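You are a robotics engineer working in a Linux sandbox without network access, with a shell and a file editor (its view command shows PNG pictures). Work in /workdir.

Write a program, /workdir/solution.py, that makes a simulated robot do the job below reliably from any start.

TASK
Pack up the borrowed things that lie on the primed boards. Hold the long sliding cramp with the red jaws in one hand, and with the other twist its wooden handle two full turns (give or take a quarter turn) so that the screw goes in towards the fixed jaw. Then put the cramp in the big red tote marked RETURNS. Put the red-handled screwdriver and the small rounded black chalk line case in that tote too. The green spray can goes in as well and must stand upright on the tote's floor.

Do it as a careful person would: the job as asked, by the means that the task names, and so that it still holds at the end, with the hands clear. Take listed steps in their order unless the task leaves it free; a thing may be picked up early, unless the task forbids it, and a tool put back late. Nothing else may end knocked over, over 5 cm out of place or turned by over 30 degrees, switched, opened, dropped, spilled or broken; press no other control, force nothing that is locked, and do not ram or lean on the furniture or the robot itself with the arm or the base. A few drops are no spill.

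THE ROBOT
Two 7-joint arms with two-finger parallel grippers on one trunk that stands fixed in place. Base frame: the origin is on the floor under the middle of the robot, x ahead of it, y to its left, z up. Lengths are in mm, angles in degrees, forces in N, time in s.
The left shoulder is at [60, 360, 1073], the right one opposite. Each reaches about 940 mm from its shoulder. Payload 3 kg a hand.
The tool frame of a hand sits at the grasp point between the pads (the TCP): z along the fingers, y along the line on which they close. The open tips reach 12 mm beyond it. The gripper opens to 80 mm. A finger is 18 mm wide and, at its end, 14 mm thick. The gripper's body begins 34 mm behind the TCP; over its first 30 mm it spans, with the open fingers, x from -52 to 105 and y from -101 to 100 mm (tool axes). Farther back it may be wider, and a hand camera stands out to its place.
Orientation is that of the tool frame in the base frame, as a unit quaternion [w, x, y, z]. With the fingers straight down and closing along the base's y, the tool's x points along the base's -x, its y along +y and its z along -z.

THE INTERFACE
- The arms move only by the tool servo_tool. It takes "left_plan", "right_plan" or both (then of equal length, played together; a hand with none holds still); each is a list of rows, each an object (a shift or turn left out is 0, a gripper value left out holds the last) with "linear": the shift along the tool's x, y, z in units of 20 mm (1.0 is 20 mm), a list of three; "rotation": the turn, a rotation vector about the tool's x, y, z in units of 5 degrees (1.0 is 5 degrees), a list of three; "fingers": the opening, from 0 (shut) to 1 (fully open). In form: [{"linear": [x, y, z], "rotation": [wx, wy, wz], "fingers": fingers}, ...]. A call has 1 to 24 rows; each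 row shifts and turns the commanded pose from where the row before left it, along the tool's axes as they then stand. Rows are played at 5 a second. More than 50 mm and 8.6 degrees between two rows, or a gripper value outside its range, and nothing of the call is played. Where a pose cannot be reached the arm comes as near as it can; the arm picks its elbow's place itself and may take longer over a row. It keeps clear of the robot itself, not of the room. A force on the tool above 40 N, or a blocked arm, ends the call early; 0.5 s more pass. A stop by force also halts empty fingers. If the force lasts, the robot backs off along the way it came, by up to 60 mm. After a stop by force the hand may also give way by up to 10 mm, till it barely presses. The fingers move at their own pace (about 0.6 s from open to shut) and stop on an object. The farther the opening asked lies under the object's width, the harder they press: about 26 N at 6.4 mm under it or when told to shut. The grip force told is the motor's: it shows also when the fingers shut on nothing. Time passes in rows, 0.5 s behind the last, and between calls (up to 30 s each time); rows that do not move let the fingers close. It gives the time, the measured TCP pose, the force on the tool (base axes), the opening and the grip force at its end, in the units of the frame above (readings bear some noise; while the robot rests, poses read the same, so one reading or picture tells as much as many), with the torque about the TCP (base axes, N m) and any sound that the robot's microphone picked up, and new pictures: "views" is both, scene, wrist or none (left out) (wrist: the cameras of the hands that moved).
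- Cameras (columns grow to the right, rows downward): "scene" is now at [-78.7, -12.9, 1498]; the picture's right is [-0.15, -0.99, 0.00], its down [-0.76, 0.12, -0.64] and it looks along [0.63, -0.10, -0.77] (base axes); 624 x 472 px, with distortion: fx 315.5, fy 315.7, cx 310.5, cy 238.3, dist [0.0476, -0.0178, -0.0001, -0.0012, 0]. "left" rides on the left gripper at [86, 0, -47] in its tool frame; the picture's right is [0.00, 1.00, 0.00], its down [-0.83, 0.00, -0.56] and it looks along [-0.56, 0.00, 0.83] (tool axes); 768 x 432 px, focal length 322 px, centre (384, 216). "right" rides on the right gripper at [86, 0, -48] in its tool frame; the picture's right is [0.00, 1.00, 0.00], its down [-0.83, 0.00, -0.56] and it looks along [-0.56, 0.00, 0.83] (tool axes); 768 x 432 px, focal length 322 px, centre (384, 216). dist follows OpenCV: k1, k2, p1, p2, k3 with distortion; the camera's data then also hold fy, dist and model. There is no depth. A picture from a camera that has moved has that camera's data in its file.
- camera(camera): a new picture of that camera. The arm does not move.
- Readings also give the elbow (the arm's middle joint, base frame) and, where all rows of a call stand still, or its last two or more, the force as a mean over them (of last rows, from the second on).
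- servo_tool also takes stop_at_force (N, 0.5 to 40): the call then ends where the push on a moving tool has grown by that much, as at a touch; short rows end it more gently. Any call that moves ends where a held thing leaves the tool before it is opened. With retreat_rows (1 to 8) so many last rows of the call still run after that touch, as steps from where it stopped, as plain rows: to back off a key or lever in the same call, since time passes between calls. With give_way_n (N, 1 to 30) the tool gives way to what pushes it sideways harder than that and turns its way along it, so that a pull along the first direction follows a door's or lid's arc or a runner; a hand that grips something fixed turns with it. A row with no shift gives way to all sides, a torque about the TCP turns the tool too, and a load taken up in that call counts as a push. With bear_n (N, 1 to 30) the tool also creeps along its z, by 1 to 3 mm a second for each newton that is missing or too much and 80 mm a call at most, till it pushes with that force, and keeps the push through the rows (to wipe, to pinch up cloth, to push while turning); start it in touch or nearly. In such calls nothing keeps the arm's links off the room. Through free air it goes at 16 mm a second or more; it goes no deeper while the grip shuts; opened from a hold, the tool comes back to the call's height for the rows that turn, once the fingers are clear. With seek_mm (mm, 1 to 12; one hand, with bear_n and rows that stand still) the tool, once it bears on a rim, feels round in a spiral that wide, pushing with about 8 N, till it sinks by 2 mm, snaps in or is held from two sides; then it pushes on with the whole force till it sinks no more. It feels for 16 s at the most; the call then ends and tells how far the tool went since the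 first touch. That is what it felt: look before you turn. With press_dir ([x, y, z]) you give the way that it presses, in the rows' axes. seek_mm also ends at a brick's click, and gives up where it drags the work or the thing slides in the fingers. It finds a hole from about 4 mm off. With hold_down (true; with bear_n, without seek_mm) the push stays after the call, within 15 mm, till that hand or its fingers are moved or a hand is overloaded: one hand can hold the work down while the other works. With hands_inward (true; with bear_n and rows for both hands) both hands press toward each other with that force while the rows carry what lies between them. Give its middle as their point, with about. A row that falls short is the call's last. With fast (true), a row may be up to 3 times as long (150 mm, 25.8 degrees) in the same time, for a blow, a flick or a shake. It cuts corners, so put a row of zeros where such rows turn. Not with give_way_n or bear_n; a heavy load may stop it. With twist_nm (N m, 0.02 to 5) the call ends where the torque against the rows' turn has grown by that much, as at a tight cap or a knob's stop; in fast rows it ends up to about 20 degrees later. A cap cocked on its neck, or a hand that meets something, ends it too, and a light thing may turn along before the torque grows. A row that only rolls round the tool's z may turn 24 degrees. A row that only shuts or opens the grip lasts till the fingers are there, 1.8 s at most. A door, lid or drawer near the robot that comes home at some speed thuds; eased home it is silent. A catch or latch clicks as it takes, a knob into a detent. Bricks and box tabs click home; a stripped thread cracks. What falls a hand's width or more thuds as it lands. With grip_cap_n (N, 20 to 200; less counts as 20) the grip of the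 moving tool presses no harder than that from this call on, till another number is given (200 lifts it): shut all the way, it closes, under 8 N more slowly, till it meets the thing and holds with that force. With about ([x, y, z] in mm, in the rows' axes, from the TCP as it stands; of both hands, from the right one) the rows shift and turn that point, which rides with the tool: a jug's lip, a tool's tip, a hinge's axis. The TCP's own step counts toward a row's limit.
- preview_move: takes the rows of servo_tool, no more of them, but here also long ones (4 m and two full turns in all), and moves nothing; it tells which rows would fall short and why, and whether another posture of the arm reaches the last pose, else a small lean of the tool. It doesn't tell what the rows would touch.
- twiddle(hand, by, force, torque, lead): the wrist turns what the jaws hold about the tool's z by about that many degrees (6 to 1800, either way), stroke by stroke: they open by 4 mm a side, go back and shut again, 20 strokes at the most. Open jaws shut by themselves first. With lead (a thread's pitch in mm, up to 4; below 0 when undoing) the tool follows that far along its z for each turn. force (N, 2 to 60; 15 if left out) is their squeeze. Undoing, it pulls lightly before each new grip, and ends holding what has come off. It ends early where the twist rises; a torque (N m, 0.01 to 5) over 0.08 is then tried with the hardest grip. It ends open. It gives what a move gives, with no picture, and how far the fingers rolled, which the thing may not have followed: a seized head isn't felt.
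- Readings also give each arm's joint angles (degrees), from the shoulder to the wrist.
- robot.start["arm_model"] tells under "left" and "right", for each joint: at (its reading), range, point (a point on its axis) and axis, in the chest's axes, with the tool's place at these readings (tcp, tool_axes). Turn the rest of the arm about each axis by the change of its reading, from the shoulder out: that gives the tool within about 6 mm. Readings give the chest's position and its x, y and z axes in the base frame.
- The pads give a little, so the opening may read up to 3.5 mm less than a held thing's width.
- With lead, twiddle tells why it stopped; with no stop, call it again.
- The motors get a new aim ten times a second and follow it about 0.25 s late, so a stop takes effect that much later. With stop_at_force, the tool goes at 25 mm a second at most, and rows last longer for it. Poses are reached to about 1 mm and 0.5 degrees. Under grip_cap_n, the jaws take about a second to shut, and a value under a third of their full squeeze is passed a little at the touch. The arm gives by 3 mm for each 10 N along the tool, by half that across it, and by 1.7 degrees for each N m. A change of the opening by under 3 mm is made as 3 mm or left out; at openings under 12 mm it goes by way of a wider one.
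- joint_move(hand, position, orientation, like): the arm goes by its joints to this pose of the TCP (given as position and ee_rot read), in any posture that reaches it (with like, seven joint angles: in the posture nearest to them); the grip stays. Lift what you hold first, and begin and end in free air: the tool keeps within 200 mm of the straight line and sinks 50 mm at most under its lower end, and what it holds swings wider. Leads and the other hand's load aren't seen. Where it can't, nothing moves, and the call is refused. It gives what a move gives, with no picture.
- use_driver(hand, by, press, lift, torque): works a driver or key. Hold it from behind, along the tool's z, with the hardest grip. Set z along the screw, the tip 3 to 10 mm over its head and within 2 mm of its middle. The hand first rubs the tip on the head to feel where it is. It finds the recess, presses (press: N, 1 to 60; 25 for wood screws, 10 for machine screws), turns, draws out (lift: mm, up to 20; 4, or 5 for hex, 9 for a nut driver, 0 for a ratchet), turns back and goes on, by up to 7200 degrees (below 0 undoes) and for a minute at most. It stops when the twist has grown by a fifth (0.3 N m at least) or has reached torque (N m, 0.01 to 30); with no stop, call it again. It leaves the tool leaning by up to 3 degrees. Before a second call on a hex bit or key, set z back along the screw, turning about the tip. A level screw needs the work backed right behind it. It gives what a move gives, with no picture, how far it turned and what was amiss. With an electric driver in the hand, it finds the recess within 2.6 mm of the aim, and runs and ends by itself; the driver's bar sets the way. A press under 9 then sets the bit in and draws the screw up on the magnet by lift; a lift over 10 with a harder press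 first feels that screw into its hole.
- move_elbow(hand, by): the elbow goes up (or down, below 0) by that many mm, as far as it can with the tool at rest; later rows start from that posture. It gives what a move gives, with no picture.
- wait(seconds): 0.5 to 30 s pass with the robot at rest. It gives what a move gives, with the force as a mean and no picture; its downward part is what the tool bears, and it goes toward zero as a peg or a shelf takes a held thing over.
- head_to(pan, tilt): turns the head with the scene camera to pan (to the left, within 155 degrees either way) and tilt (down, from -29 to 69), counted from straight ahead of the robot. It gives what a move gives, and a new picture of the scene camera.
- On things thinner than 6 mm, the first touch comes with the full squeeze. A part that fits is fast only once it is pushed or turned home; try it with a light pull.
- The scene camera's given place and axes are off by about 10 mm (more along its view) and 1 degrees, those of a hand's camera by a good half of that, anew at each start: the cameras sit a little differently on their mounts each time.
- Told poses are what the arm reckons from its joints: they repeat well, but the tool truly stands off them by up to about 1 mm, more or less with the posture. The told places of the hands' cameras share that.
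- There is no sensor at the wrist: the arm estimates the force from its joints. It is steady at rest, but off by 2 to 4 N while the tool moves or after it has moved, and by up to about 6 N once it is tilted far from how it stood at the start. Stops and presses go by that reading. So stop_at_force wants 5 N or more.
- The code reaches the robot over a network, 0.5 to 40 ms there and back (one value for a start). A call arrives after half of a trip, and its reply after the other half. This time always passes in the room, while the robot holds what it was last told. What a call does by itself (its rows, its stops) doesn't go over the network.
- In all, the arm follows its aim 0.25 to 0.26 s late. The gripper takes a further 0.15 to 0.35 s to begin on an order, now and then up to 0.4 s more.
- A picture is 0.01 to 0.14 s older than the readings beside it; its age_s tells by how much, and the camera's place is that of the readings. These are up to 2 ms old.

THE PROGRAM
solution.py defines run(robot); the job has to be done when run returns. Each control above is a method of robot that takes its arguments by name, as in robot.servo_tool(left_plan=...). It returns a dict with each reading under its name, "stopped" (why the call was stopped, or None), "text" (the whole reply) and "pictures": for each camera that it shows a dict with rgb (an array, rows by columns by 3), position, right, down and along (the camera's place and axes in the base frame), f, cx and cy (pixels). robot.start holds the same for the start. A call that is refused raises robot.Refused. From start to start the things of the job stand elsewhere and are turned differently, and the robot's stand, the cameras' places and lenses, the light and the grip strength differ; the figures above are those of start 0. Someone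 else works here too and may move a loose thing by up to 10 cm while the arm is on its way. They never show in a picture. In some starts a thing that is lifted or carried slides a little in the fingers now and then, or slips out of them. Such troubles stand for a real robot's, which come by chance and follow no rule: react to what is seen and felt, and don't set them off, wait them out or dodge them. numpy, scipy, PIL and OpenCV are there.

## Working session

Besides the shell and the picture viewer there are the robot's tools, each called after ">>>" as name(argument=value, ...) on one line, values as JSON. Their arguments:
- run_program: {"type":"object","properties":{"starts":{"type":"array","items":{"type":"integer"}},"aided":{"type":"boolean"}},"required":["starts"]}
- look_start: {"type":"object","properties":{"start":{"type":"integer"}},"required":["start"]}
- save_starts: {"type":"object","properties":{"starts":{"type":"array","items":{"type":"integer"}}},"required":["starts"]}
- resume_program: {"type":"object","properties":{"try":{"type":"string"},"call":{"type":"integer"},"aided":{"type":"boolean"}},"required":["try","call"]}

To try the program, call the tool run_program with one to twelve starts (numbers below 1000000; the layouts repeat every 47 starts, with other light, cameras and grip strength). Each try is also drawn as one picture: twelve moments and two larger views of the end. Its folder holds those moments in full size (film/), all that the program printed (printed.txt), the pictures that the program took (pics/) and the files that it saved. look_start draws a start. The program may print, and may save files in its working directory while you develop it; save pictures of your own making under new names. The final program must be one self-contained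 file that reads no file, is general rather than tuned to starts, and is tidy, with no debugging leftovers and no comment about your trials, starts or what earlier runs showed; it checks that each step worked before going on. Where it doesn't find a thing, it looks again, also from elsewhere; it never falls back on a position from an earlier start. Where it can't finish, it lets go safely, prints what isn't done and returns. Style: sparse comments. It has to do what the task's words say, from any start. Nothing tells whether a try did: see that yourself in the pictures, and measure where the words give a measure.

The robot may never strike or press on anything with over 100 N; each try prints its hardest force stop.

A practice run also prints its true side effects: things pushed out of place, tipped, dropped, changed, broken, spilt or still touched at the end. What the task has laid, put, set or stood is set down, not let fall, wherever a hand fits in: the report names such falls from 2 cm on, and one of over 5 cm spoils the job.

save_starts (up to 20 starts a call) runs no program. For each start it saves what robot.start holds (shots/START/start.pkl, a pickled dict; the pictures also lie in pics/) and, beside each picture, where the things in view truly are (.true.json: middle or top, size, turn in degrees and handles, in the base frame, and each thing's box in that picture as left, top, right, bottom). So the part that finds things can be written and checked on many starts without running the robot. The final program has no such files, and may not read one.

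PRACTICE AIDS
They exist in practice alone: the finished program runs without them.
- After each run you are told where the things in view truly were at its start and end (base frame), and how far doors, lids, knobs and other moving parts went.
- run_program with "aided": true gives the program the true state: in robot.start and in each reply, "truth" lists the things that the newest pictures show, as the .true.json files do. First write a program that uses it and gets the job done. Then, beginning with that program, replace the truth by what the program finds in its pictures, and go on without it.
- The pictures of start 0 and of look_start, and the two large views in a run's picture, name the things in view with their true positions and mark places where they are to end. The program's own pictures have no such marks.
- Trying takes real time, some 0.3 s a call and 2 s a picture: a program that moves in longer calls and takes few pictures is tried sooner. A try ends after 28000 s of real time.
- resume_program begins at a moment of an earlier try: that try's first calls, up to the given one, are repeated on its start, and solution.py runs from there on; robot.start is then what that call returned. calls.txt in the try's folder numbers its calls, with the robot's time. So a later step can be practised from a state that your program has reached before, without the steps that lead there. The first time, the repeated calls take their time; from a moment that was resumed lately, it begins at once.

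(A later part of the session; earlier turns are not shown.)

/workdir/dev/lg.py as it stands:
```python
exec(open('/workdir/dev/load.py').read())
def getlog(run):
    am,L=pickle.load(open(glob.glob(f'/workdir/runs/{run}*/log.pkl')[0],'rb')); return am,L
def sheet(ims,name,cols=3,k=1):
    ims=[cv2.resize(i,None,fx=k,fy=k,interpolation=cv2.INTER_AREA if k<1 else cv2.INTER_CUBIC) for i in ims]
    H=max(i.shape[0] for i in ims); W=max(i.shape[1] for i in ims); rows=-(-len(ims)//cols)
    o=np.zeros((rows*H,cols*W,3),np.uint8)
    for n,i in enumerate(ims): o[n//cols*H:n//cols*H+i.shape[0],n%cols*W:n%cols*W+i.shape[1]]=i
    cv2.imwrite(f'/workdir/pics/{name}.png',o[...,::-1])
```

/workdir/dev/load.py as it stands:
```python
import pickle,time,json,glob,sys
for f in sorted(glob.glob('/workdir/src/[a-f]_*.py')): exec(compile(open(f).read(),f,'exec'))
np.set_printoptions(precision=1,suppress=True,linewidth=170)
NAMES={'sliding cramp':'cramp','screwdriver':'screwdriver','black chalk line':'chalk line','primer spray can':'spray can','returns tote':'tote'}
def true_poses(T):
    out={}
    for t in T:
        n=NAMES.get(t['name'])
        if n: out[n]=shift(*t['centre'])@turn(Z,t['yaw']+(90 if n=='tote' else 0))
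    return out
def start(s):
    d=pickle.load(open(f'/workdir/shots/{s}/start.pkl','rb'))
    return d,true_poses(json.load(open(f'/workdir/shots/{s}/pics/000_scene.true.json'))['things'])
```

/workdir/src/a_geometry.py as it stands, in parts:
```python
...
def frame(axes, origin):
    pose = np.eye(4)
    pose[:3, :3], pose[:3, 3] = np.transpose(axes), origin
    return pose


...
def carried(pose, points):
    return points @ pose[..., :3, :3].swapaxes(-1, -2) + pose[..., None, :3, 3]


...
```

>>> resume_program(try="runs/013_start0", call=87, aided=true)

```text
start 0: the program ran to its end; ended at 160 s after 15 calls; force stops 0; side effects: sliding cramp1 was dropped, not set down; sliding cramp was let fall 28 cm into its place; picture: runs/014_start0/film.png
truly, at the start (base frame, mm): sliding cramp middle [400.0, 233.0, 823.0], turned 172.0 degrees; sliding cramp handle middle [275.0, 278.0, 823.0], turned to 0.0 degrees (shut 0.0, open 2880.0); returns tote middle [680.0, -210.0, 912.0], turned -90.0 degrees; screwdriver middle [665.0, 155.0, 825.0], turned 102.0 degrees; black chalk line middle [839.0, 47.0, 834.0], turned 171.0 degrees; primer spray can middle [786.0, 210.0, 902.0], turned -129.0 degrees; tote top [680.0, -210.0, 816.0], turned -90.0 degrees
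truly, at the end (base frame, mm): sliding cramp middle [622.0, 40.0, 823.0], turned -22.0 degrees; sliding cramp handle middle [723.0, -32.0, 823.0], turned to 728.9 degrees (shut 0.0, open 2880.0); returns tote middle [681.0, -218.0, 912.0], turned -91.0 degrees; screwdriver middle [716.0, 179.0, 824.0], turned 96.0 degrees; black chalk line middle [839.0, 47.0, 834.0], turned 171.0 degrees; primer spray can middle [786.0, 210.0, 902.0], turned -129.0 degrees; sliding cramp pad middle [645.0, 0.0, 823.0], slid to 4.0 (shut 0.0, open 16.0); sliding cramp jaw middle [672.0, 19.0, 823.0], slid to 5.6 (shut 0.0, open 205.0); primed board middle [860.0, -200.0, 797.0], turned -90.0 degrees
truly, parts that move: sliding cramp handle turns from 0 (shut) to 2880 (open) degrees: 0 at the start, 0 to 728.9 on the way, 728.9 at the end; sliding cramp jaw slides from 0 (shut) to 205 (open) mm: 0 at the start, 0 to 5.6 on the way, 5.6 at the end; sliding cramp pad slides from 0 (shut) to 16 (open) mm: 0 at the start, 0 to 4 on the way, 4 at the end
start 144.8 [ 386.   182.5 1073.7] [ 33.1 -14.2 -93.3] [  44.1   15.4   22.8  100.4  -29.3   68.  -124.6] 17.7 [(array([35.5, 30. ,  4.7]), False)] pic 1.2
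stopped in row 6 (right hand): the held thing left the tool; the commanded pose is now the measured one real 4.7
0.33 146.7 [ 496.6  117.1 1103.4] [ 21.6 -21.6 -95.2] [  38.5   18.3   16.5   90.4  -23.4   76.1 -108.8] 0.0 [(array([ 61. ,   2.3, 307.9]), False), (array([168.5,  51.4, 345.3]), array([-93.7, -18.2, -28.1]))] pic 1.3
None real 4.2
0.66 148.5 [ 585.3   34.1 1133. ] [ 10.6 -22.3 -96.9] [ 32.5  20.9  10.5  81.3 -17.5  82.8 -94.2] 0.0 [(array([-46.1, -59.7, 303. ]), False), (array([ 74.4, -71.8, 329.7]), array([-93.3,  32.4, -18.3]))] pic 1.4
None real 4.0
1 150.2 [ 652.1  -65.1 1167.2] [  0.  -19.8 -98. ] [ 26.3  24.    4.4  70.8 -11.7  91.2 -78.1] 0.0 [(array([-171.8,  -27.1,  316.5]), False), (array([-72.2, -99.7, 330.8]), array([-65.5,  75.8,  -7.6]))] pic 1.4
None real 4.4
0 152.0 [ 384.7  182.5 1073.4] [ 33.2 -14.4 -93.2] [  42.2   15.6   25.1  100.4  -30.1   68.3 -124.3] 0.0 [(array([ 88.2, 144.5, 332.6]), False), (array([147.8, 244. , 376.5]), array([-66.4, -66.1, -36.3]))] pic 1.4
None real 5.4
1 154.6 [ 651.2  -63.9 1165. ] [ -0.3 -20.  -98. ] [ 25.   24.2   6.5  70.8 -12.5  91.3 -77.7] 0.0 [(array([-170.1,  -29.3,  314.4]), False), (array([ -70.3, -101.6,  328.4]), array([-65.7,  75.7,  -7.3]))] pic 1.3
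None real 5.5
0 157.1 [ 386.5  182.4 1073.5] [ 33.3 -14.4 -93.2] [  40.5   15.9   26.8  100.3  -30.7   68.5 -124. ] 0.0 [(array([ 86.4, 143.4, 332.4]), False), (array([146.1, 242.7, 376.4]), array([-66.4, -65.9, -36.5]))] pic 1.3
None real 5.4
1 159.7 [ 652.   -64.2 1165.7] [  0.4 -20.3 -97.9] [ 23.9  24.2   8.1  70.9 -13.5  91.2 -77.3] 0.0 [(array([-172.5,  -26.6,  314.2]), False), (array([-72.8, -98.9, 329.3]), array([-65.6,  75.7,  -8.1]))] pic 1.3
```

```bash
cd /workdir; cat > dev/t7.py <<'EOF'
exec(open('/workdir/dev/lg.py').read())
am,L=getlog('013')
def tool(st,h): return frame(Rotation.from_quat(np.roll(st[h+'_ee_rot'],-1)).as_matrix().T,st[h+'_position'])
for l in L[12:16]:
    st=l['state']; T=st['truth']; T=T['things'] if isinstance(T,dict) else T
    C=tool(st,'right')@inv(l['held']['right'][1])
    print(st['t'],st['right_width'],st['right_grip_force'],l['held']['right'][1][:3,3],'u',C[:3,0]*100,'w',C[:3,2]*100)
    for x in T:
        if 'cramp' in x['name']: print('   ',x['name'],carried(inv(C),np.array([x['centre']]))[0],'axis' in x and 100*C[:3,:3].T@x['axis'],x.get('tilt'))
sheet([L[i]['state']['pictures']['left']['rgb'][200:432,200:520]*np.float32(1.5).clip(0,255) for i in (12,14,13,15)],'a',2,2.5) if 0 else 0
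sheet([np.clip(L[i]['state']['pictures']['left']['rgb'][200:432,200:520]*1.7,0,255).astype(np.uint8) for i in (12,14,13,15)],'a',2,2.5)
EOF
python3 dev/t7.py
```

```text
57.2 17.9 25.6 [-35.3  30.    3.9] u [-13.2  99.1  -0.1] w [-57.1  -7.5  81.8]
    sliding cramp [-1.7 -0.2 -0.8] False 34
    sliding cramp handle [128.4 -28.6  -1. ] [-99.8   0.2  -0. ] None
    sliding cramp jaw [58.9 -0.2 -0.7] [-99.8   0.2  -0. ] None
    sliding cramp pad [ 44.6 -28.5  -1.1] [-99.8   0.2  -0. ] None
60.9 17.9 25.9 [-35.3  30.    3.9] u [-13.2  99.1  -0.1] w [-57.1  -7.5  81.8]
    sliding cramp [-1.5 -0.3 -1. ] False 34
    sliding cramp handle [128.5 -28.7  -1.2] [-99.8   0.2  -0. ] None
    sliding cramp jaw [58.1 -0.3 -0.9] [-99.8   0.2  -0. ] None
    sliding cramp pad [ 44.8 -28.6  -1.3] [-99.8   0.2  -0. ] None
132.4 17.9 26.0 [-35.3  30.    3.9] u [-13.5  99.1   0.1] w [-56.7  -7.8  82. ]
    sliding cramp [-1.5 -0.9 -6. ] False 35
    sliding cramp handle [123.8 -28.4  -3.5] [-100.1   -0.1   -2.4] None
    sliding cramp pad [ 40.  -27.9  -5.4] [-100.1   -0.1   -2.4] None
    sliding cramp jaw [58.2 -0.6 -4.7] [-100.1   -0.1   -2.4] None
136.2 17.9 25.8 [-35.3  30.    3.9] u [-13.5  99.1   0.1] w [-56.7  -7.8  82. ]
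    sliding cramp [-1.5 -0.9 -6.1] False 35
    sliding cramp handle [123.8 -28.4  -3.6] [-100.1   -0.1   -2.4] None
    sliding cramp pad [ 40.  -27.9  -5.5] [-100.1   -0.1   -2.4] None
    sliding cramp jaw [58.2 -0.7 -4.8] [-100.1   -0.1   -2.4] None
```

View /workdir/pics/a.png

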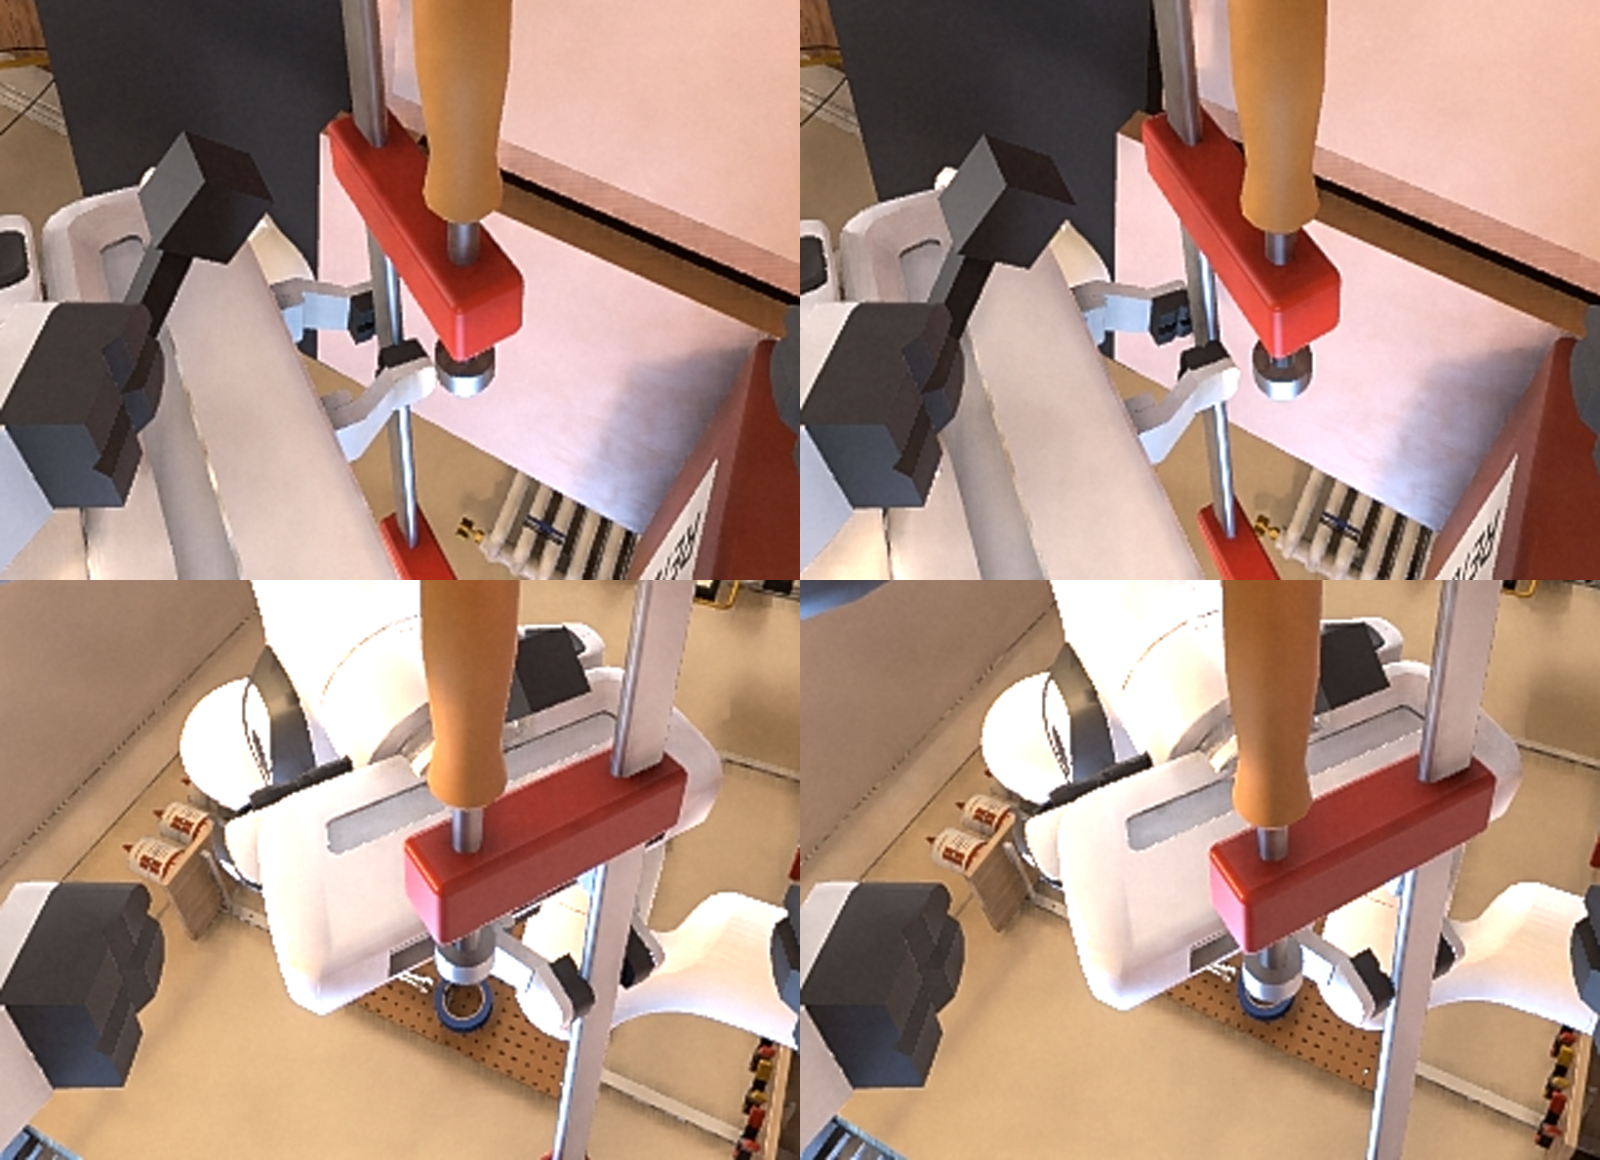

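```bash
cd /workdir/runs; for r in 007_start2 008_start0 009_start0 012_start2; do echo == $r; grep -v '^ t' $r/printed.txt | cut -c1-175 | head -24; done
```

```text
== 007_start2
-10 10.9 [417.0, 105.0, 872.0] 2 [284.0, 121.0, 876.0] [1.0, 0.09, -0.03] 17.9 [-1.4, 1.1, -7.2] [-0.28, 0.05, -0.15]
-10 14.5 [417.0, 106.0, 872.0] 2 [284.0, 122.0, 876.0] [1.0, 0.09, -0.04] 17.9 [-1.3, 0.1, -6.9] [-0.09, -0.03, -0.14]
-10 18.1 [417.0, 106.0, 872.0] 2 [284.0, 122.0, 876.0] [1.0, 0.09, -0.04] 17.9 [-1.2, 0.1, -6.9] [-0.08, -0.02, -0.13]
-20 31.9 [416.0, 109.0, 874.0] 0 [284.0, 126.0, 874.0] [1.0, 0.09, 0.0] 17.9 [0.3, 0.3, -7.3] [-0.13, 0.03, -0.1]
-20 35.5 [416.0, 109.0, 874.0] 0 [284.0, 126.0, 874.0] [1.0, 0.09, 0.0] 17.9 [0.2, 0.2, -7.3] [-0.13, 0.01, -0.11]
-20 39.1 [416.0, 109.0, 874.0] 0 [284.0, 126.0, 874.0] [1.0, 0.09, 0.0] 17.9 [0.3, 0.3, -7.3] [-0.13, 0.03, -0.12]
-30 53.5 [416.0, 111.0, 874.0] 0 [283.0, 126.0, 874.0] [1.0, 0.09, 0.0] 17.9 [0.3, 0.7, -6.6] [-0.13, 0.09, -0.12]
-30 57.1 [416.0, 111.0, 874.0] 0 [283.0, 127.0, 874.0] [1.0, 0.09, 0.0] 17.9 [0.2, 0.7, -6.5] [-0.15, 0.09, -0.11]
-30 60.6 [416.0, 111.0, 874.0] 0 [283.0, 127.0, 874.0] [1.0, 0.09, 0.0] 17.9 [0.2, 0.7, -6.5] [-0.13, 0.07, -0.11]
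-40 74.8 [416.0, 115.0, 872.0] 0 [283.0, 130.0, 872.0] [1.0, 0.09, 0.0] 17.9 [0.6, 0.7, -6.2] [-0.19, 0.11, 0.01]
-40 78.4 [416.0, 115.0, 873.0] 0 [284.0, 130.0, 873.0] [1.0, 0.09, 0.0] 17.9 [0.0, 1.0, -5.6] [-0.16, 0.0, 0.03]
-40 82.0 [416.0, 115.0, 873.0] 0 [284.0, 130.0, 873.0] [1.0, 0.09, 0.0] 17.9 [0.1, 0.9, -5.6] [-0.14, 0.02, 0.04]
-50 95.9 [418.0, 118.0, 872.0] 0 [286.0, 133.0, 872.0] [1.0, 0.09, 0.0] 17.9 [-1.2, 0.2, -7.0] [-0.12, -0.17, 0.1]
-50 99.5 [418.0, 118.0, 872.0] 0 [286.0, 133.0, 872.0] [1.0, 0.1, 0.0] 17.9 [-1.3, 0.2, -6.6] [-0.13, -0.17, 0.1]
-50 103.1 [418.0, 118.0, 872.0] 0 [286.0, 133.0, 872.0] [1.0, 0.1, 0.0] 17.9 [-1.3, 0.2, -6.7] [-0.12, -0.19, 0.1]
-60 116.7 [417.0, 120.0, 871.0] 1 [284.0, 135.0, 869.0] [1.0, 0.1, 0.01] 17.9 [-0.2, 0.5, -6.8] [0.04, -0.13, 0.09]
-60 120.3 [417.0, 120.0, 871.0] 1 [285.0, 135.0, 869.0] [1.0, 0.1, 0.01] 17.9 [-0.7, 0.5, -6.6] [-0.05, -0.17, 0.11]
-60 123.9 [417.0, 120.0, 871.0] 1 [285.0, 135.0, 869.0] [1.0, 0.1, 0.01] 17.9 [-0.6, 0.5, -6.7] [-0.02, -0.18, 0.1]
== 008_start0
lift 12.6 turn 0.0 handle in holder [-165.8  -58.4    2.1] [100.  -0.   0.] 0.0 FL [-0.8, -1.1, 1.4] FR [2.5, -0.5, -6.6] 80.1 None
high 14.3 turn 0.0 handle in holder [-165.7  -58.7    2.5] [100.  -0.  -0.] 0.0 FL [0.1, -1.5, 2.1] FR [2.3, -0.4, -8.0] 80.1 None
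posed 16.9 turn 0.0 handle in holder [-166.1  -58.1    3.4] [100.  -0.   0.] 0.0 FL [-1.0, -1.0, 2.4] FR [1.6, -0.2, -6.0] 80.1 None
at 22.4 turn 0.0 handle in holder [-166.5  -58.2    2.9] [100.   0.   1.] 0.0 FL [-3.2, -0.8, 2.7] FR [-0.7, -0.4, -4.5] 36.4 None
shut 24.0 turn 0.4 handle in holder [-166.8  -57.3    1.7] [100.  -1.   1.] 0.1 FL [-1.0, 0.8, 3.4] FR [-1.5, -1.4, -5.7] 19.2 None
turned 26.9 turn -0.0 handle in holder [-168.5  -45.2    8.6] [99.  0. 19.] 1.0 FL [3.0, -0.8, 0.6] FR [-2.9, -3.2, 3.0] 22.1 None
open 28.9 turn 0.0 handle in holder [-169.4  -41.6   13.2] [99. -0. 18.] 1.0 FL [1.3, -2.8, -1.7] FR [-2.0, 0.2, -0.1] 35.9 None
shut 33.1 turn 0.9 handle in holder [-155.9   10.7   87.4] [ 99.  -7. -13.] 1.0 FL [-1.7, 0.6, 0.6] FR [0.6, -0.9, -2.0] 0.0 None
turned 36.1 turn 0.9 handle in holder [-155.6    9.9   88.6] [ 99.  -6. -14.] 1.0 FL [1.2, -4.0, 1.9] FR [0.9, -1.0, -2.4] 0.0 None
open 37.6 turn 0.9 handle in holder [-155.6    9.8   88.2] [ 99.  -6. -14.] 0.9 FL [1.8, -3.5, 1.1] FR [2.1, -1.1, -3.0] 35.9 None
shut 41.6 turn 0.9 handle in holder [-155.5    9.8   88.4] [ 99.  -6. -14.] 0.9 FL [-2.6, 0.7, 3.1] FR [2.4, 0.0, -3.3] 0.0 None
turned 44.5 turn 0.9 handle in holder [-155.2    9.2   89.1] [ 99.  -6. -14.] 0.9 FL [1.8, -4.3, 2.4] FR [2.4, 0.5, -1.9] 0.0 None
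open 45.6 turn 0.9 handle in holder [-155.4    9.1   88.8] [ 99.  -6. -14.] 0.8 FL [1.8, -4.3, 2.3] FR [2.4, -0.2, -1.9] 35.9 None
shut 49.7 turn 0.9 handle in holder [-154.9    8.5   89.7] [ 99.  -5. -15.] 0.8 FL [-2.0, 0.2, 2.5] FR [1.7, -0.1, -2.4] 0.0 None
turned 52.6 turn 0.9 handle in holder [-155.     7.7   89.1] [ 99.  -5. -14.] 0.7 FL [1.7, -4.0, 1.2] FR [0.9, -0.9, -2.3] 0.0 None
open 53.7 turn 0.9 handle in holder [-155.     7.7   89.1] [ 99.  -5. -15.] 0.7 FL [1.1, -3.9, 0.8] FR [1.6, -1.4, -2.3] 35.9 None
end 58.5 turn 0.9 handle in holder [-155.6    6.9   89.9] [ 99.  -5. -14.] 0.7 FL [-2.0, -0.2, 0.9] FR [0.8, -0.7, -2.7] 35.9 None
== 009_start0
lift 12.5 turn 0.0 handle in holder [-166.5  -57.7   32.1] [100.  -0.  -0.] 0.0 FL [-0.7, -0.5, 1.9] FR [2.0, -1.2, 0.3] 80.1 None
high 14.2 turn 0.0 handle in holder [-167.   -57.5  242.7] [100.  -0.  -0.] 0.0 FL [-0.5, 0.0, 1.8] FR [2.3, -0.4, -1.7] 80.1 None
posed 16.9 turn 0.0 handle in holder [-249.5  190.5  118.4] [ 38. -65.  65.] 0.0 FL [-1.1, -1.0, 2.4] FR [0.5, -0.8, 1.1] 80.1 None
at 23.6 turn 0.0 handle in holder [-250.1  189.8  118.7] [ 38. -65.  65.] 0.0 FL [1.8, -3.7, 0.9] FR [-1.3, -1.3, 1.5] 36.4 None
shut 25.1 turn 0.0 handle in holder [-250.1  189.8  118.8] [ 38. -65.  65.] 0.0 FL [1.5, -3.9, 0.8] FR [-1.4, -1.3, 1.6] 0.0 None
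turned 28.1 turn 0.0 handle in holder [-250.   189.8  118.9] [ 38. -65.  65.] 0.0 FL [-2.2, -0.2, 2.7] FR [-1.0, 0.2, 3.1] 0.0 None
open 29.2 turn 0.0 handle in holder [-250.1  189.8  118.8] [ 38. -65.  65.] 0.0 FL [-1.9, 0.0, 3.0] FR [-0.9, 0.2, 3.1] 35.9 None
shut 33.6 turn 0.0 handle in holder [-250.1  189.8  118.8] [ 38. -65.  65.] 0.0 FL [0.6, -3.7, 1.4] FR [-1.8, 0.4, 1.7] 0.0 None
turned 36.5 turn 0.0 handle in holder [-250.1  189.8  118.6] [ 38. -65.  65.] 0.0 FL [-1.6, 0.2, 1.0] FR [0.0, -0.9, 2.2] 0.0 None
open 38.1 turn 0.0 handle in holder [-250.1  189.8  118.8] [ 38. -65.  65.] 0.0 FL [-1.8, -0.7, 2.3] FR [-0.1, -0.6, 2.9] 35.9 None
shut 42.1 turn 0.0 handle in holder [-250.   189.8  118.9] [ 38. -65.  65.] 0.0 FL [0.8, -2.8, 1.7] FR [-0.9, -0.4, 2.4] 0.0 None
turned 45.0 turn 0.0 handle in holder [-250.   189.7  118.9] [ 38. -65.  65.] 0.0 FL [-3.6, 0.1, 3.0] FR [-0.8, 0.0, 1.6] 0.0 None
open 46.1 turn 0.0 handle in holder [-250.1  189.8  118.8] [ 38. -65.  65.] 0.0 FL [-2.9, 0.5, 2.2] FR [0.2, 0.2, 2.1] 35.9 None
shut 50.4 turn 0.0 handle in holder [-250.1  189.8  118.8] [ 38. -65.  65.] 0.0 FL [1.5, -2.7, 2.0] FR [-0.2, 1.3, 0.8] 0.0 None
turned 53.3 turn 0.0 handle in holder [-249.7  189.9  118.8] [ 38. -65.  65.] 0.0 FL [-3.0, -0.5, 1.5] FR [-1.1, 0.9, 2.5] 0.0 None
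open 54.5 turn 0.0 handle in holder [-250.1  189.8  118.8] [ 38. -65.  65.] 0.0 FL [-2.4, -1.2, 1.4] FR [-1.0, 0.2, 1.6] 35.9 None
shut 58.6 turn 0.0 handle in holder [-250.   189.8  118.9] [ 38. -65.  65.] 0.0 FL [0.2, -4.2, 1.7] FR [-1.1, 0.3, 0.8] 0.0 None
turned 61.8 turn 0.0 handle in holder [-249.9  189.8  118.8] [ 38. -65.  65.] 0.0 FL [-2.5, 0.8, 2.8] FR [-1.6, 1.0, 1.3] 0.0 None
open 62.9 turn 0.0 handle in holder [-250.1  189.8  118.8] [ 38. -65.  65.] 0.0 FL [-1.9, 1.3, 2.9] FR [-1.4, 1.4, 0.9] 35.9 None
shut 66.9 turn 0.0 handle in holder [-249.9  189.8  118.8] [ 38. -65.  65.] 0.0 FL [3.1, -3.8, 1.3] FR [-1.8, 0.6, 0.2] 0.0 None
turned 69.8 turn 0.0 handle in holder [-250.2  189.8  118.5] [ 38. -65.  65.] 0.0 FL [-2.7, 0.9, 3.6] FR [0.6, 1.6, 0.9] 0.0 None
open 71.0 turn 0.0 handle in holder [-250.1  189.8  118.8] [ 38. -65.  65.] 0.0 FL [-2.3, 1.6, 2.4] FR [0.7, 2.2, 1.0] 35.9 None
shut 75.0 turn 0.0 handle in holder [-250.1  189.8  118.8] [ 38. -65.  65.] 0.0 FL [1.5, -4.4, 2.3] FR [-1.3, 0.4, -0.6] 0.0 None
turned 77.9 turn 0.0 handle in holder [-250.1  189.9  118.6] [ 38. -65.  65.] 0.0 FL [-1.4, -0.8, 1.5] FR [0.2, 0.6, 0.3] 0.0 None
== 012_start2
lift 12.2 [454.6  76.  854.6] ([415.0, 103.0, 851.0], -175.0, 0, [840.0, 863.0]) (0.0, array([-167.1,  -57.9,    3.7])) ([680.0, -210.0, 912.0], -90.0) FR [-0.7, 1.0, -6.2] 17
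over 20.3 [ 650.  -205.8 1134.7] ([696.0, -210.0, 1148.0], 35.0, 26, [1044.0, 1252.0]) (0.0, array([-168.3,  -58. ,    3.7])) ([680.0, -210.0, 912.0], -90.0) FR [-1.4, 0.9, -5
(26, None, 15) 25.8 [ 653.  -204.5  919.2] ([699.0, -209.0, 933.0], 36.0, 26, [830.0, 1035.0]) (0.0, array([-168.4,  -57.6,    3.3])) ([680.0, -210.0, 912.0], -90.0) FR [-2.0,
(26, 1, 4) 27.4 [ 641.6 -212.5  908.9] ([688.0, -216.0, 922.0], 36.0, 26, [820.0, 1025.0]) (0.0, array([-167.6,  -58.1,    3.8])) ([680.0, -210.0, 912.0], -90.0) FR [-0.7, 0.0
(26, 1, 0) 28.4 [ 640.6 -211.7  904.9] ([687.0, -215.0, 918.0], 36.0, 26, [816.0, 1021.0]) (0.0, array([-168.3,  -57.7,    3. ])) ([680.0, -210.0, 912.0], -90.0) FR [-1.0, -0.
(20, 1, 0) 30.0 [ 647.6 -208.   892.6] ([695.0, -211.0, 903.0], 36.0, 21, [817.0, 990.0]) (0.0, array([-168.4,  -57.5,    3.1])) ([684.0, -210.0, 912.0], -90.0) FR [1.8, 1.1, 
(15, 1, 0) 31.2 [ 649.7 -207.9  892.4] ([697.0, -210.0, 903.0], 37.0, 21, [817.0, 990.0]) (0.0, array([-168.1,  -58. ,    3.2])) ([685.0, -211.0, 912.0], -90.0) FR [0.1, 0.4, 
(12, 1, 0) 32.5 [ 653.8 -205.6  889.7] ([701.0, -208.0, 900.0], 37.0, 20, [817.0, 982.0]) (0.0, array([-167.3,  -57.6,    2.5])) ([690.0, -209.0, 912.0], -90.0) FR [-0.9, -0.3
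(10, 1, 0) 33.8 [ 657.3 -205.2  888.3] ([704.0, -207.0, 898.0], 37.0, 20, [816.0, 979.0]) (0.0, array([-167.7,  -57.5,    1.9])) ([692.0, -209.0, 912.0], -89.0) FR [-2.2, -0.7
(8, 1, 0) 35.5 [ 657.2 -205.6  875.9] ([705.0, -208.0, 882.0], 37.0, 15, [816.0, 949.0]) (0.0, array([-167.5,  -57.8,    1. ])) ([688.0, -209.0, 912.0], -89.0) FR [-1.0, 1.5, 
(6, 1, 0) 37.2 [ 655.  -205.4  866.4] ([703.0, -207.0, 871.0], 36.0, 12, [816.0, 926.0]) (0.0, array([-168. ,  -57.6,    0.5])) ([685.0, -208.0, 912.0], -89.0) FR [-1.0, 0.4, 
(4, 1, 0) 38.5 [ 654.5 -205.7  865.8] ([703.0, -208.0, 870.0], 37.0, 12, [816.0, 925.0]) (0.0, array([-167.7,  -57. ,   -2. ])) ([685.0, -208.0, 912.0], -89.0) FR [-1.4, -0.2,
open 40.5 [ 655.3 -206.4  866.5] ([704.0, -207.0, 870.0], 37.0, 12, [816.0, 925.0]) (0.0, array([-168.1,  -56.5,   -1.2])) ([686.0, -208.0, 912.0], -89.0) FR [-0.8, 1.1, -0.2]
end 43.4 [ 598.6 -211.3 1200.4] ([704.0, -207.0, 870.0], 37.0, 12, [816.0, 925.0]) (0.0, array([-221.5,   57.7,  304.7])) ([686.0, -208.0, 912.0], -89.0) FR [0.2, -0.8, -0.4] 
```

```bash
cd /workdir/runs; for r in 010_start0 011_start0; do echo == $r; grep -v '^ t' $r/printed.txt | cut -c1-150 | head -22; done; sed -n 1,12p 010_start0/printed.txt | grep '^ t' | cut -c1-200
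```

```text
== 010_start0
0, 0.2, 1.7]
right_ft_torque: [0.22, 0.03, 0.07]
right_width: 43.9
right_grip_force: 0.1
right_joint angles: [43.9, 40.6, 13.8, 98.4, -13.3, 42.4, -108.0]
right_elbow: [238.1, -161.1, 1261.0]
right joints allow a turn about the tool's z of: [260.0, -120.0]
chest position: [-0.0, -0.4, 1073.0]
chest axes: [[1.0, 0.0, 0.0001], [0.0, 1.0, 0.0001], [-0.0001, -0.0001, 1.0]]
head pan, tilt: [-8.6, 50.4]
grip t 10.5 right [431.7, 198.0, 825.5] [-0.001, 0.998, -0.067, 0.0] q [43.9, 40.6, 13.8, 98.4, -13.3, 42.5, -108.0] F [0.0, -0.3, 2.8] T [-0.07, 0.07
261.0]
right joints allow a turn about the tool's z of: [260.0, -120.0]
chest position: [0.1, -0.3, 1073.0]
chest axes: [[1.0, 0.0, 0.0], [0.0, 1.0, 0.0], [0.0, 0.0, 1.0]]
head pan, tilt: [-8.6, 50.4]
grip t 11.4 right [431.7, 197.9, 825.5] [-0.001, 0.998, -0.067, 0.0] q [43.9, 40.6, 13.8, 98.4, -13.3, 42.5, -108.0] F [0.2, 0.6, 1.6] T [0.27, -0.03,
go err 2.5 t 12.1 right [431.3, 197.5, 828.1] [0.002, 0.998, -0.066, 0.0] q [43.9, 40.4, 13.9, 98.4, -13.3, 43.1, -108.0] F [1.5, 0.3, -4.3] T [-0.2, 
{'name': 'sliding cramp', 'centre': [400.0, 232.0, 825.0], 'size': [421.0, 85.0, 22.0], 'yaw': 172.0, 'tilt': 0, 'foot_top_z': [814.0, 836.0]}
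go err 2.7 t 13.4 right [431.8, 198.5, 838.1] [0.001, 0.998, -0.066, -0.001] q [43.6, 39.4, 14.3, 98.3, -13.0, 43.9, -108.2] F [1.2, -0.7, 0.7] T [0.2
{'name': 'sliding cramp', 'centre': [400.0, 234.0, 823.0], 'size': [421.0, 85.0, 22.0], 'yaw': 172.0, 'tilt': 0, 'foot_top_z': [812.0, 834.0]}
go err 0.4 t 14.1 right [431.7, 197.7, 840.8] [0.0, 0.998, -0.066, 0.0] q [43.5, 39.0, 14.3, 98.6, -12.9, 44.1, -108.2] F [1.0, 0.3, -0.3] T [-0.08, 0
== 011_start0
None
lift 12.6 turn 0.0 handle in holder [-166.4  -58.4    2.6] [100.  -0.   0.] 0.0 FL [-1.7, -1.2, 1.3] FR [2.4, -1.4, -6.3] 80.1 None
high 14.3 turn 0.0 handle in holder [-166.5  -58.     3.2] [100.  -0.   0.] 0.0 FL [-1.1, -1.5, 1.2] FR [1.6, -0.3, -7.6] 80.1 None
posed 16.9 turn 0.0 handle in holder [-167.3  -58.    11.3] [100.  -0.  -0.] 0.0 FL [-1.3, -1.3, 2.1] FR [1.0, -0.7, -5.8] 80.1 None
at 23.8 turn -0.0 handle in holder [-166.9  -58.5   11.2] [100.   0.  -1.] 0.0 FL [1.1, -3.3, 1.0] FR [-0.2, -0.6, -6.5] 36.4 None
shut 25.3 turn 0.1 handle in holder [-166.8  -58.6    5.4] [100.   0.   3.] -0.0 FL [1.8, -5.2, 1.1] FR [0.4, -0.2, -4.6] 19.5 None
turned 28.2 turn 91.7 handle in holder [-166.7  -58.6    1.5] [100.  -0.   5.] -0.0 FL [-0.2, -0.5, 2.7] FR [-2.2, 0.3, -2.1] 19.2 None
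shut 33.5 turn 91.8 handle in holder [-166.4  -57.4    2.8] [100.   0.   4.] 0.1 FL [1.8, -3.2, 1.1] FR [0.6, 0.0, -4.1] 19.2 None
turned 36.5 turn 182.7 handle in holder [-166.5  -57.5    3.5] [101.  -0.   4.] 0.2 FL [0.8, 2.2, 0.5] FR [-2.4, -2.0, -5.7] 19.2 None
open 37.8 turn 182.5 handle in holder [-166.   -58.7    3.5] [100.  -0.   4.] 0.2 FL [-3.4, 0.0, 0.6] FR [0.6, -0.3, -4.7] 36.1 None
turned 45.5 turn 272.3 handle in holder [-165.5  -58.1    1.6] [100.  -1.   4.] 0.2 FL [-0.2, 2.0, 1.3] FR [-3.2, -1.0, -5.1] 19.2 None
turned 54.2 turn 362.0 handle in holder [-164.7  -57.4    2.5] [100.  -1.   4.] 0.3 FL [0.3, 1.6, 2.6] FR [-2.1, -1.2, -3.8] 19.2 None
open 55.4 turn 362.2 handle in holder [-164.9  -58.3    2. ] [100.   0.   4.] 0.3 FL [-1.6, 0.9, 3.1] FR [1.3, -0.2, -3.8] 36.1 None
turned 62.3 turn 452.2 handle in holder [-165.   -58.2    1.2] [100.   0.   5.] 0.4 FL [1.4, 2.1, 1.9] FR [-2.8, 0.8, -5.6] 19.2 None
turned 70.4 turn 542.5 handle in holder [-163.5  -57.9    2.1] [100.  -1.   4.] 0.5 FL [0.6, 2.1, 1.4] FR [-2.4, 0.7, -4.1] 19.2 None
open 71.6 turn 542.6 handle in holder [-163.8  -58.1    1.9] [100.   0.   4.] 0.5 FL [-2.1, 0.7, 1.5] FR [0.0, 1.4, -6.0] 36.4 None
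turned 78.6 turn 632.4 handle in holder [-163.8  -57.5    2.2] [100.  -1.   4.] 0.6 FL [-0.8, 0.8, 1.5] FR [-3.9, -1.5, -4.7] 19.2 None
turned 86.8 turn 723.1 handle in holder [-163.   -57.5    2.3] [100.  -0.   5.] 0.7 FL [0.3, 2.0, 2.7] FR [-3.1, -1.2, -3.7] 19.2 None
open 87.7 turn 722.9 handle in holder [-162.7  -57.9    3. ] [100.   0.   4.] 0.7 FL [-1.9, 1.1, 2.6] FR [0.2, 0.5, -3.2] 36.1 None
end 89.4 turn 722.9 handle in holder [-162.4  -58.     3.2] [100.   0.   4.] 0.7 FL [-1.2, 1.0, 1.2] FR [0.6, 1.0, -4.2] 36.1 None
 t 8.8 right [431.7, 198.0, 825.3] [-0.001, 0.998, -0.067, 0.0] q [43.9, 40.6, 13.8, 98.4, -13.3, 42.4, -108.0] F [0.0, 0.2, 1.7] T [0.22, 0.03, 0.07] w 43.9 0.1 None
```

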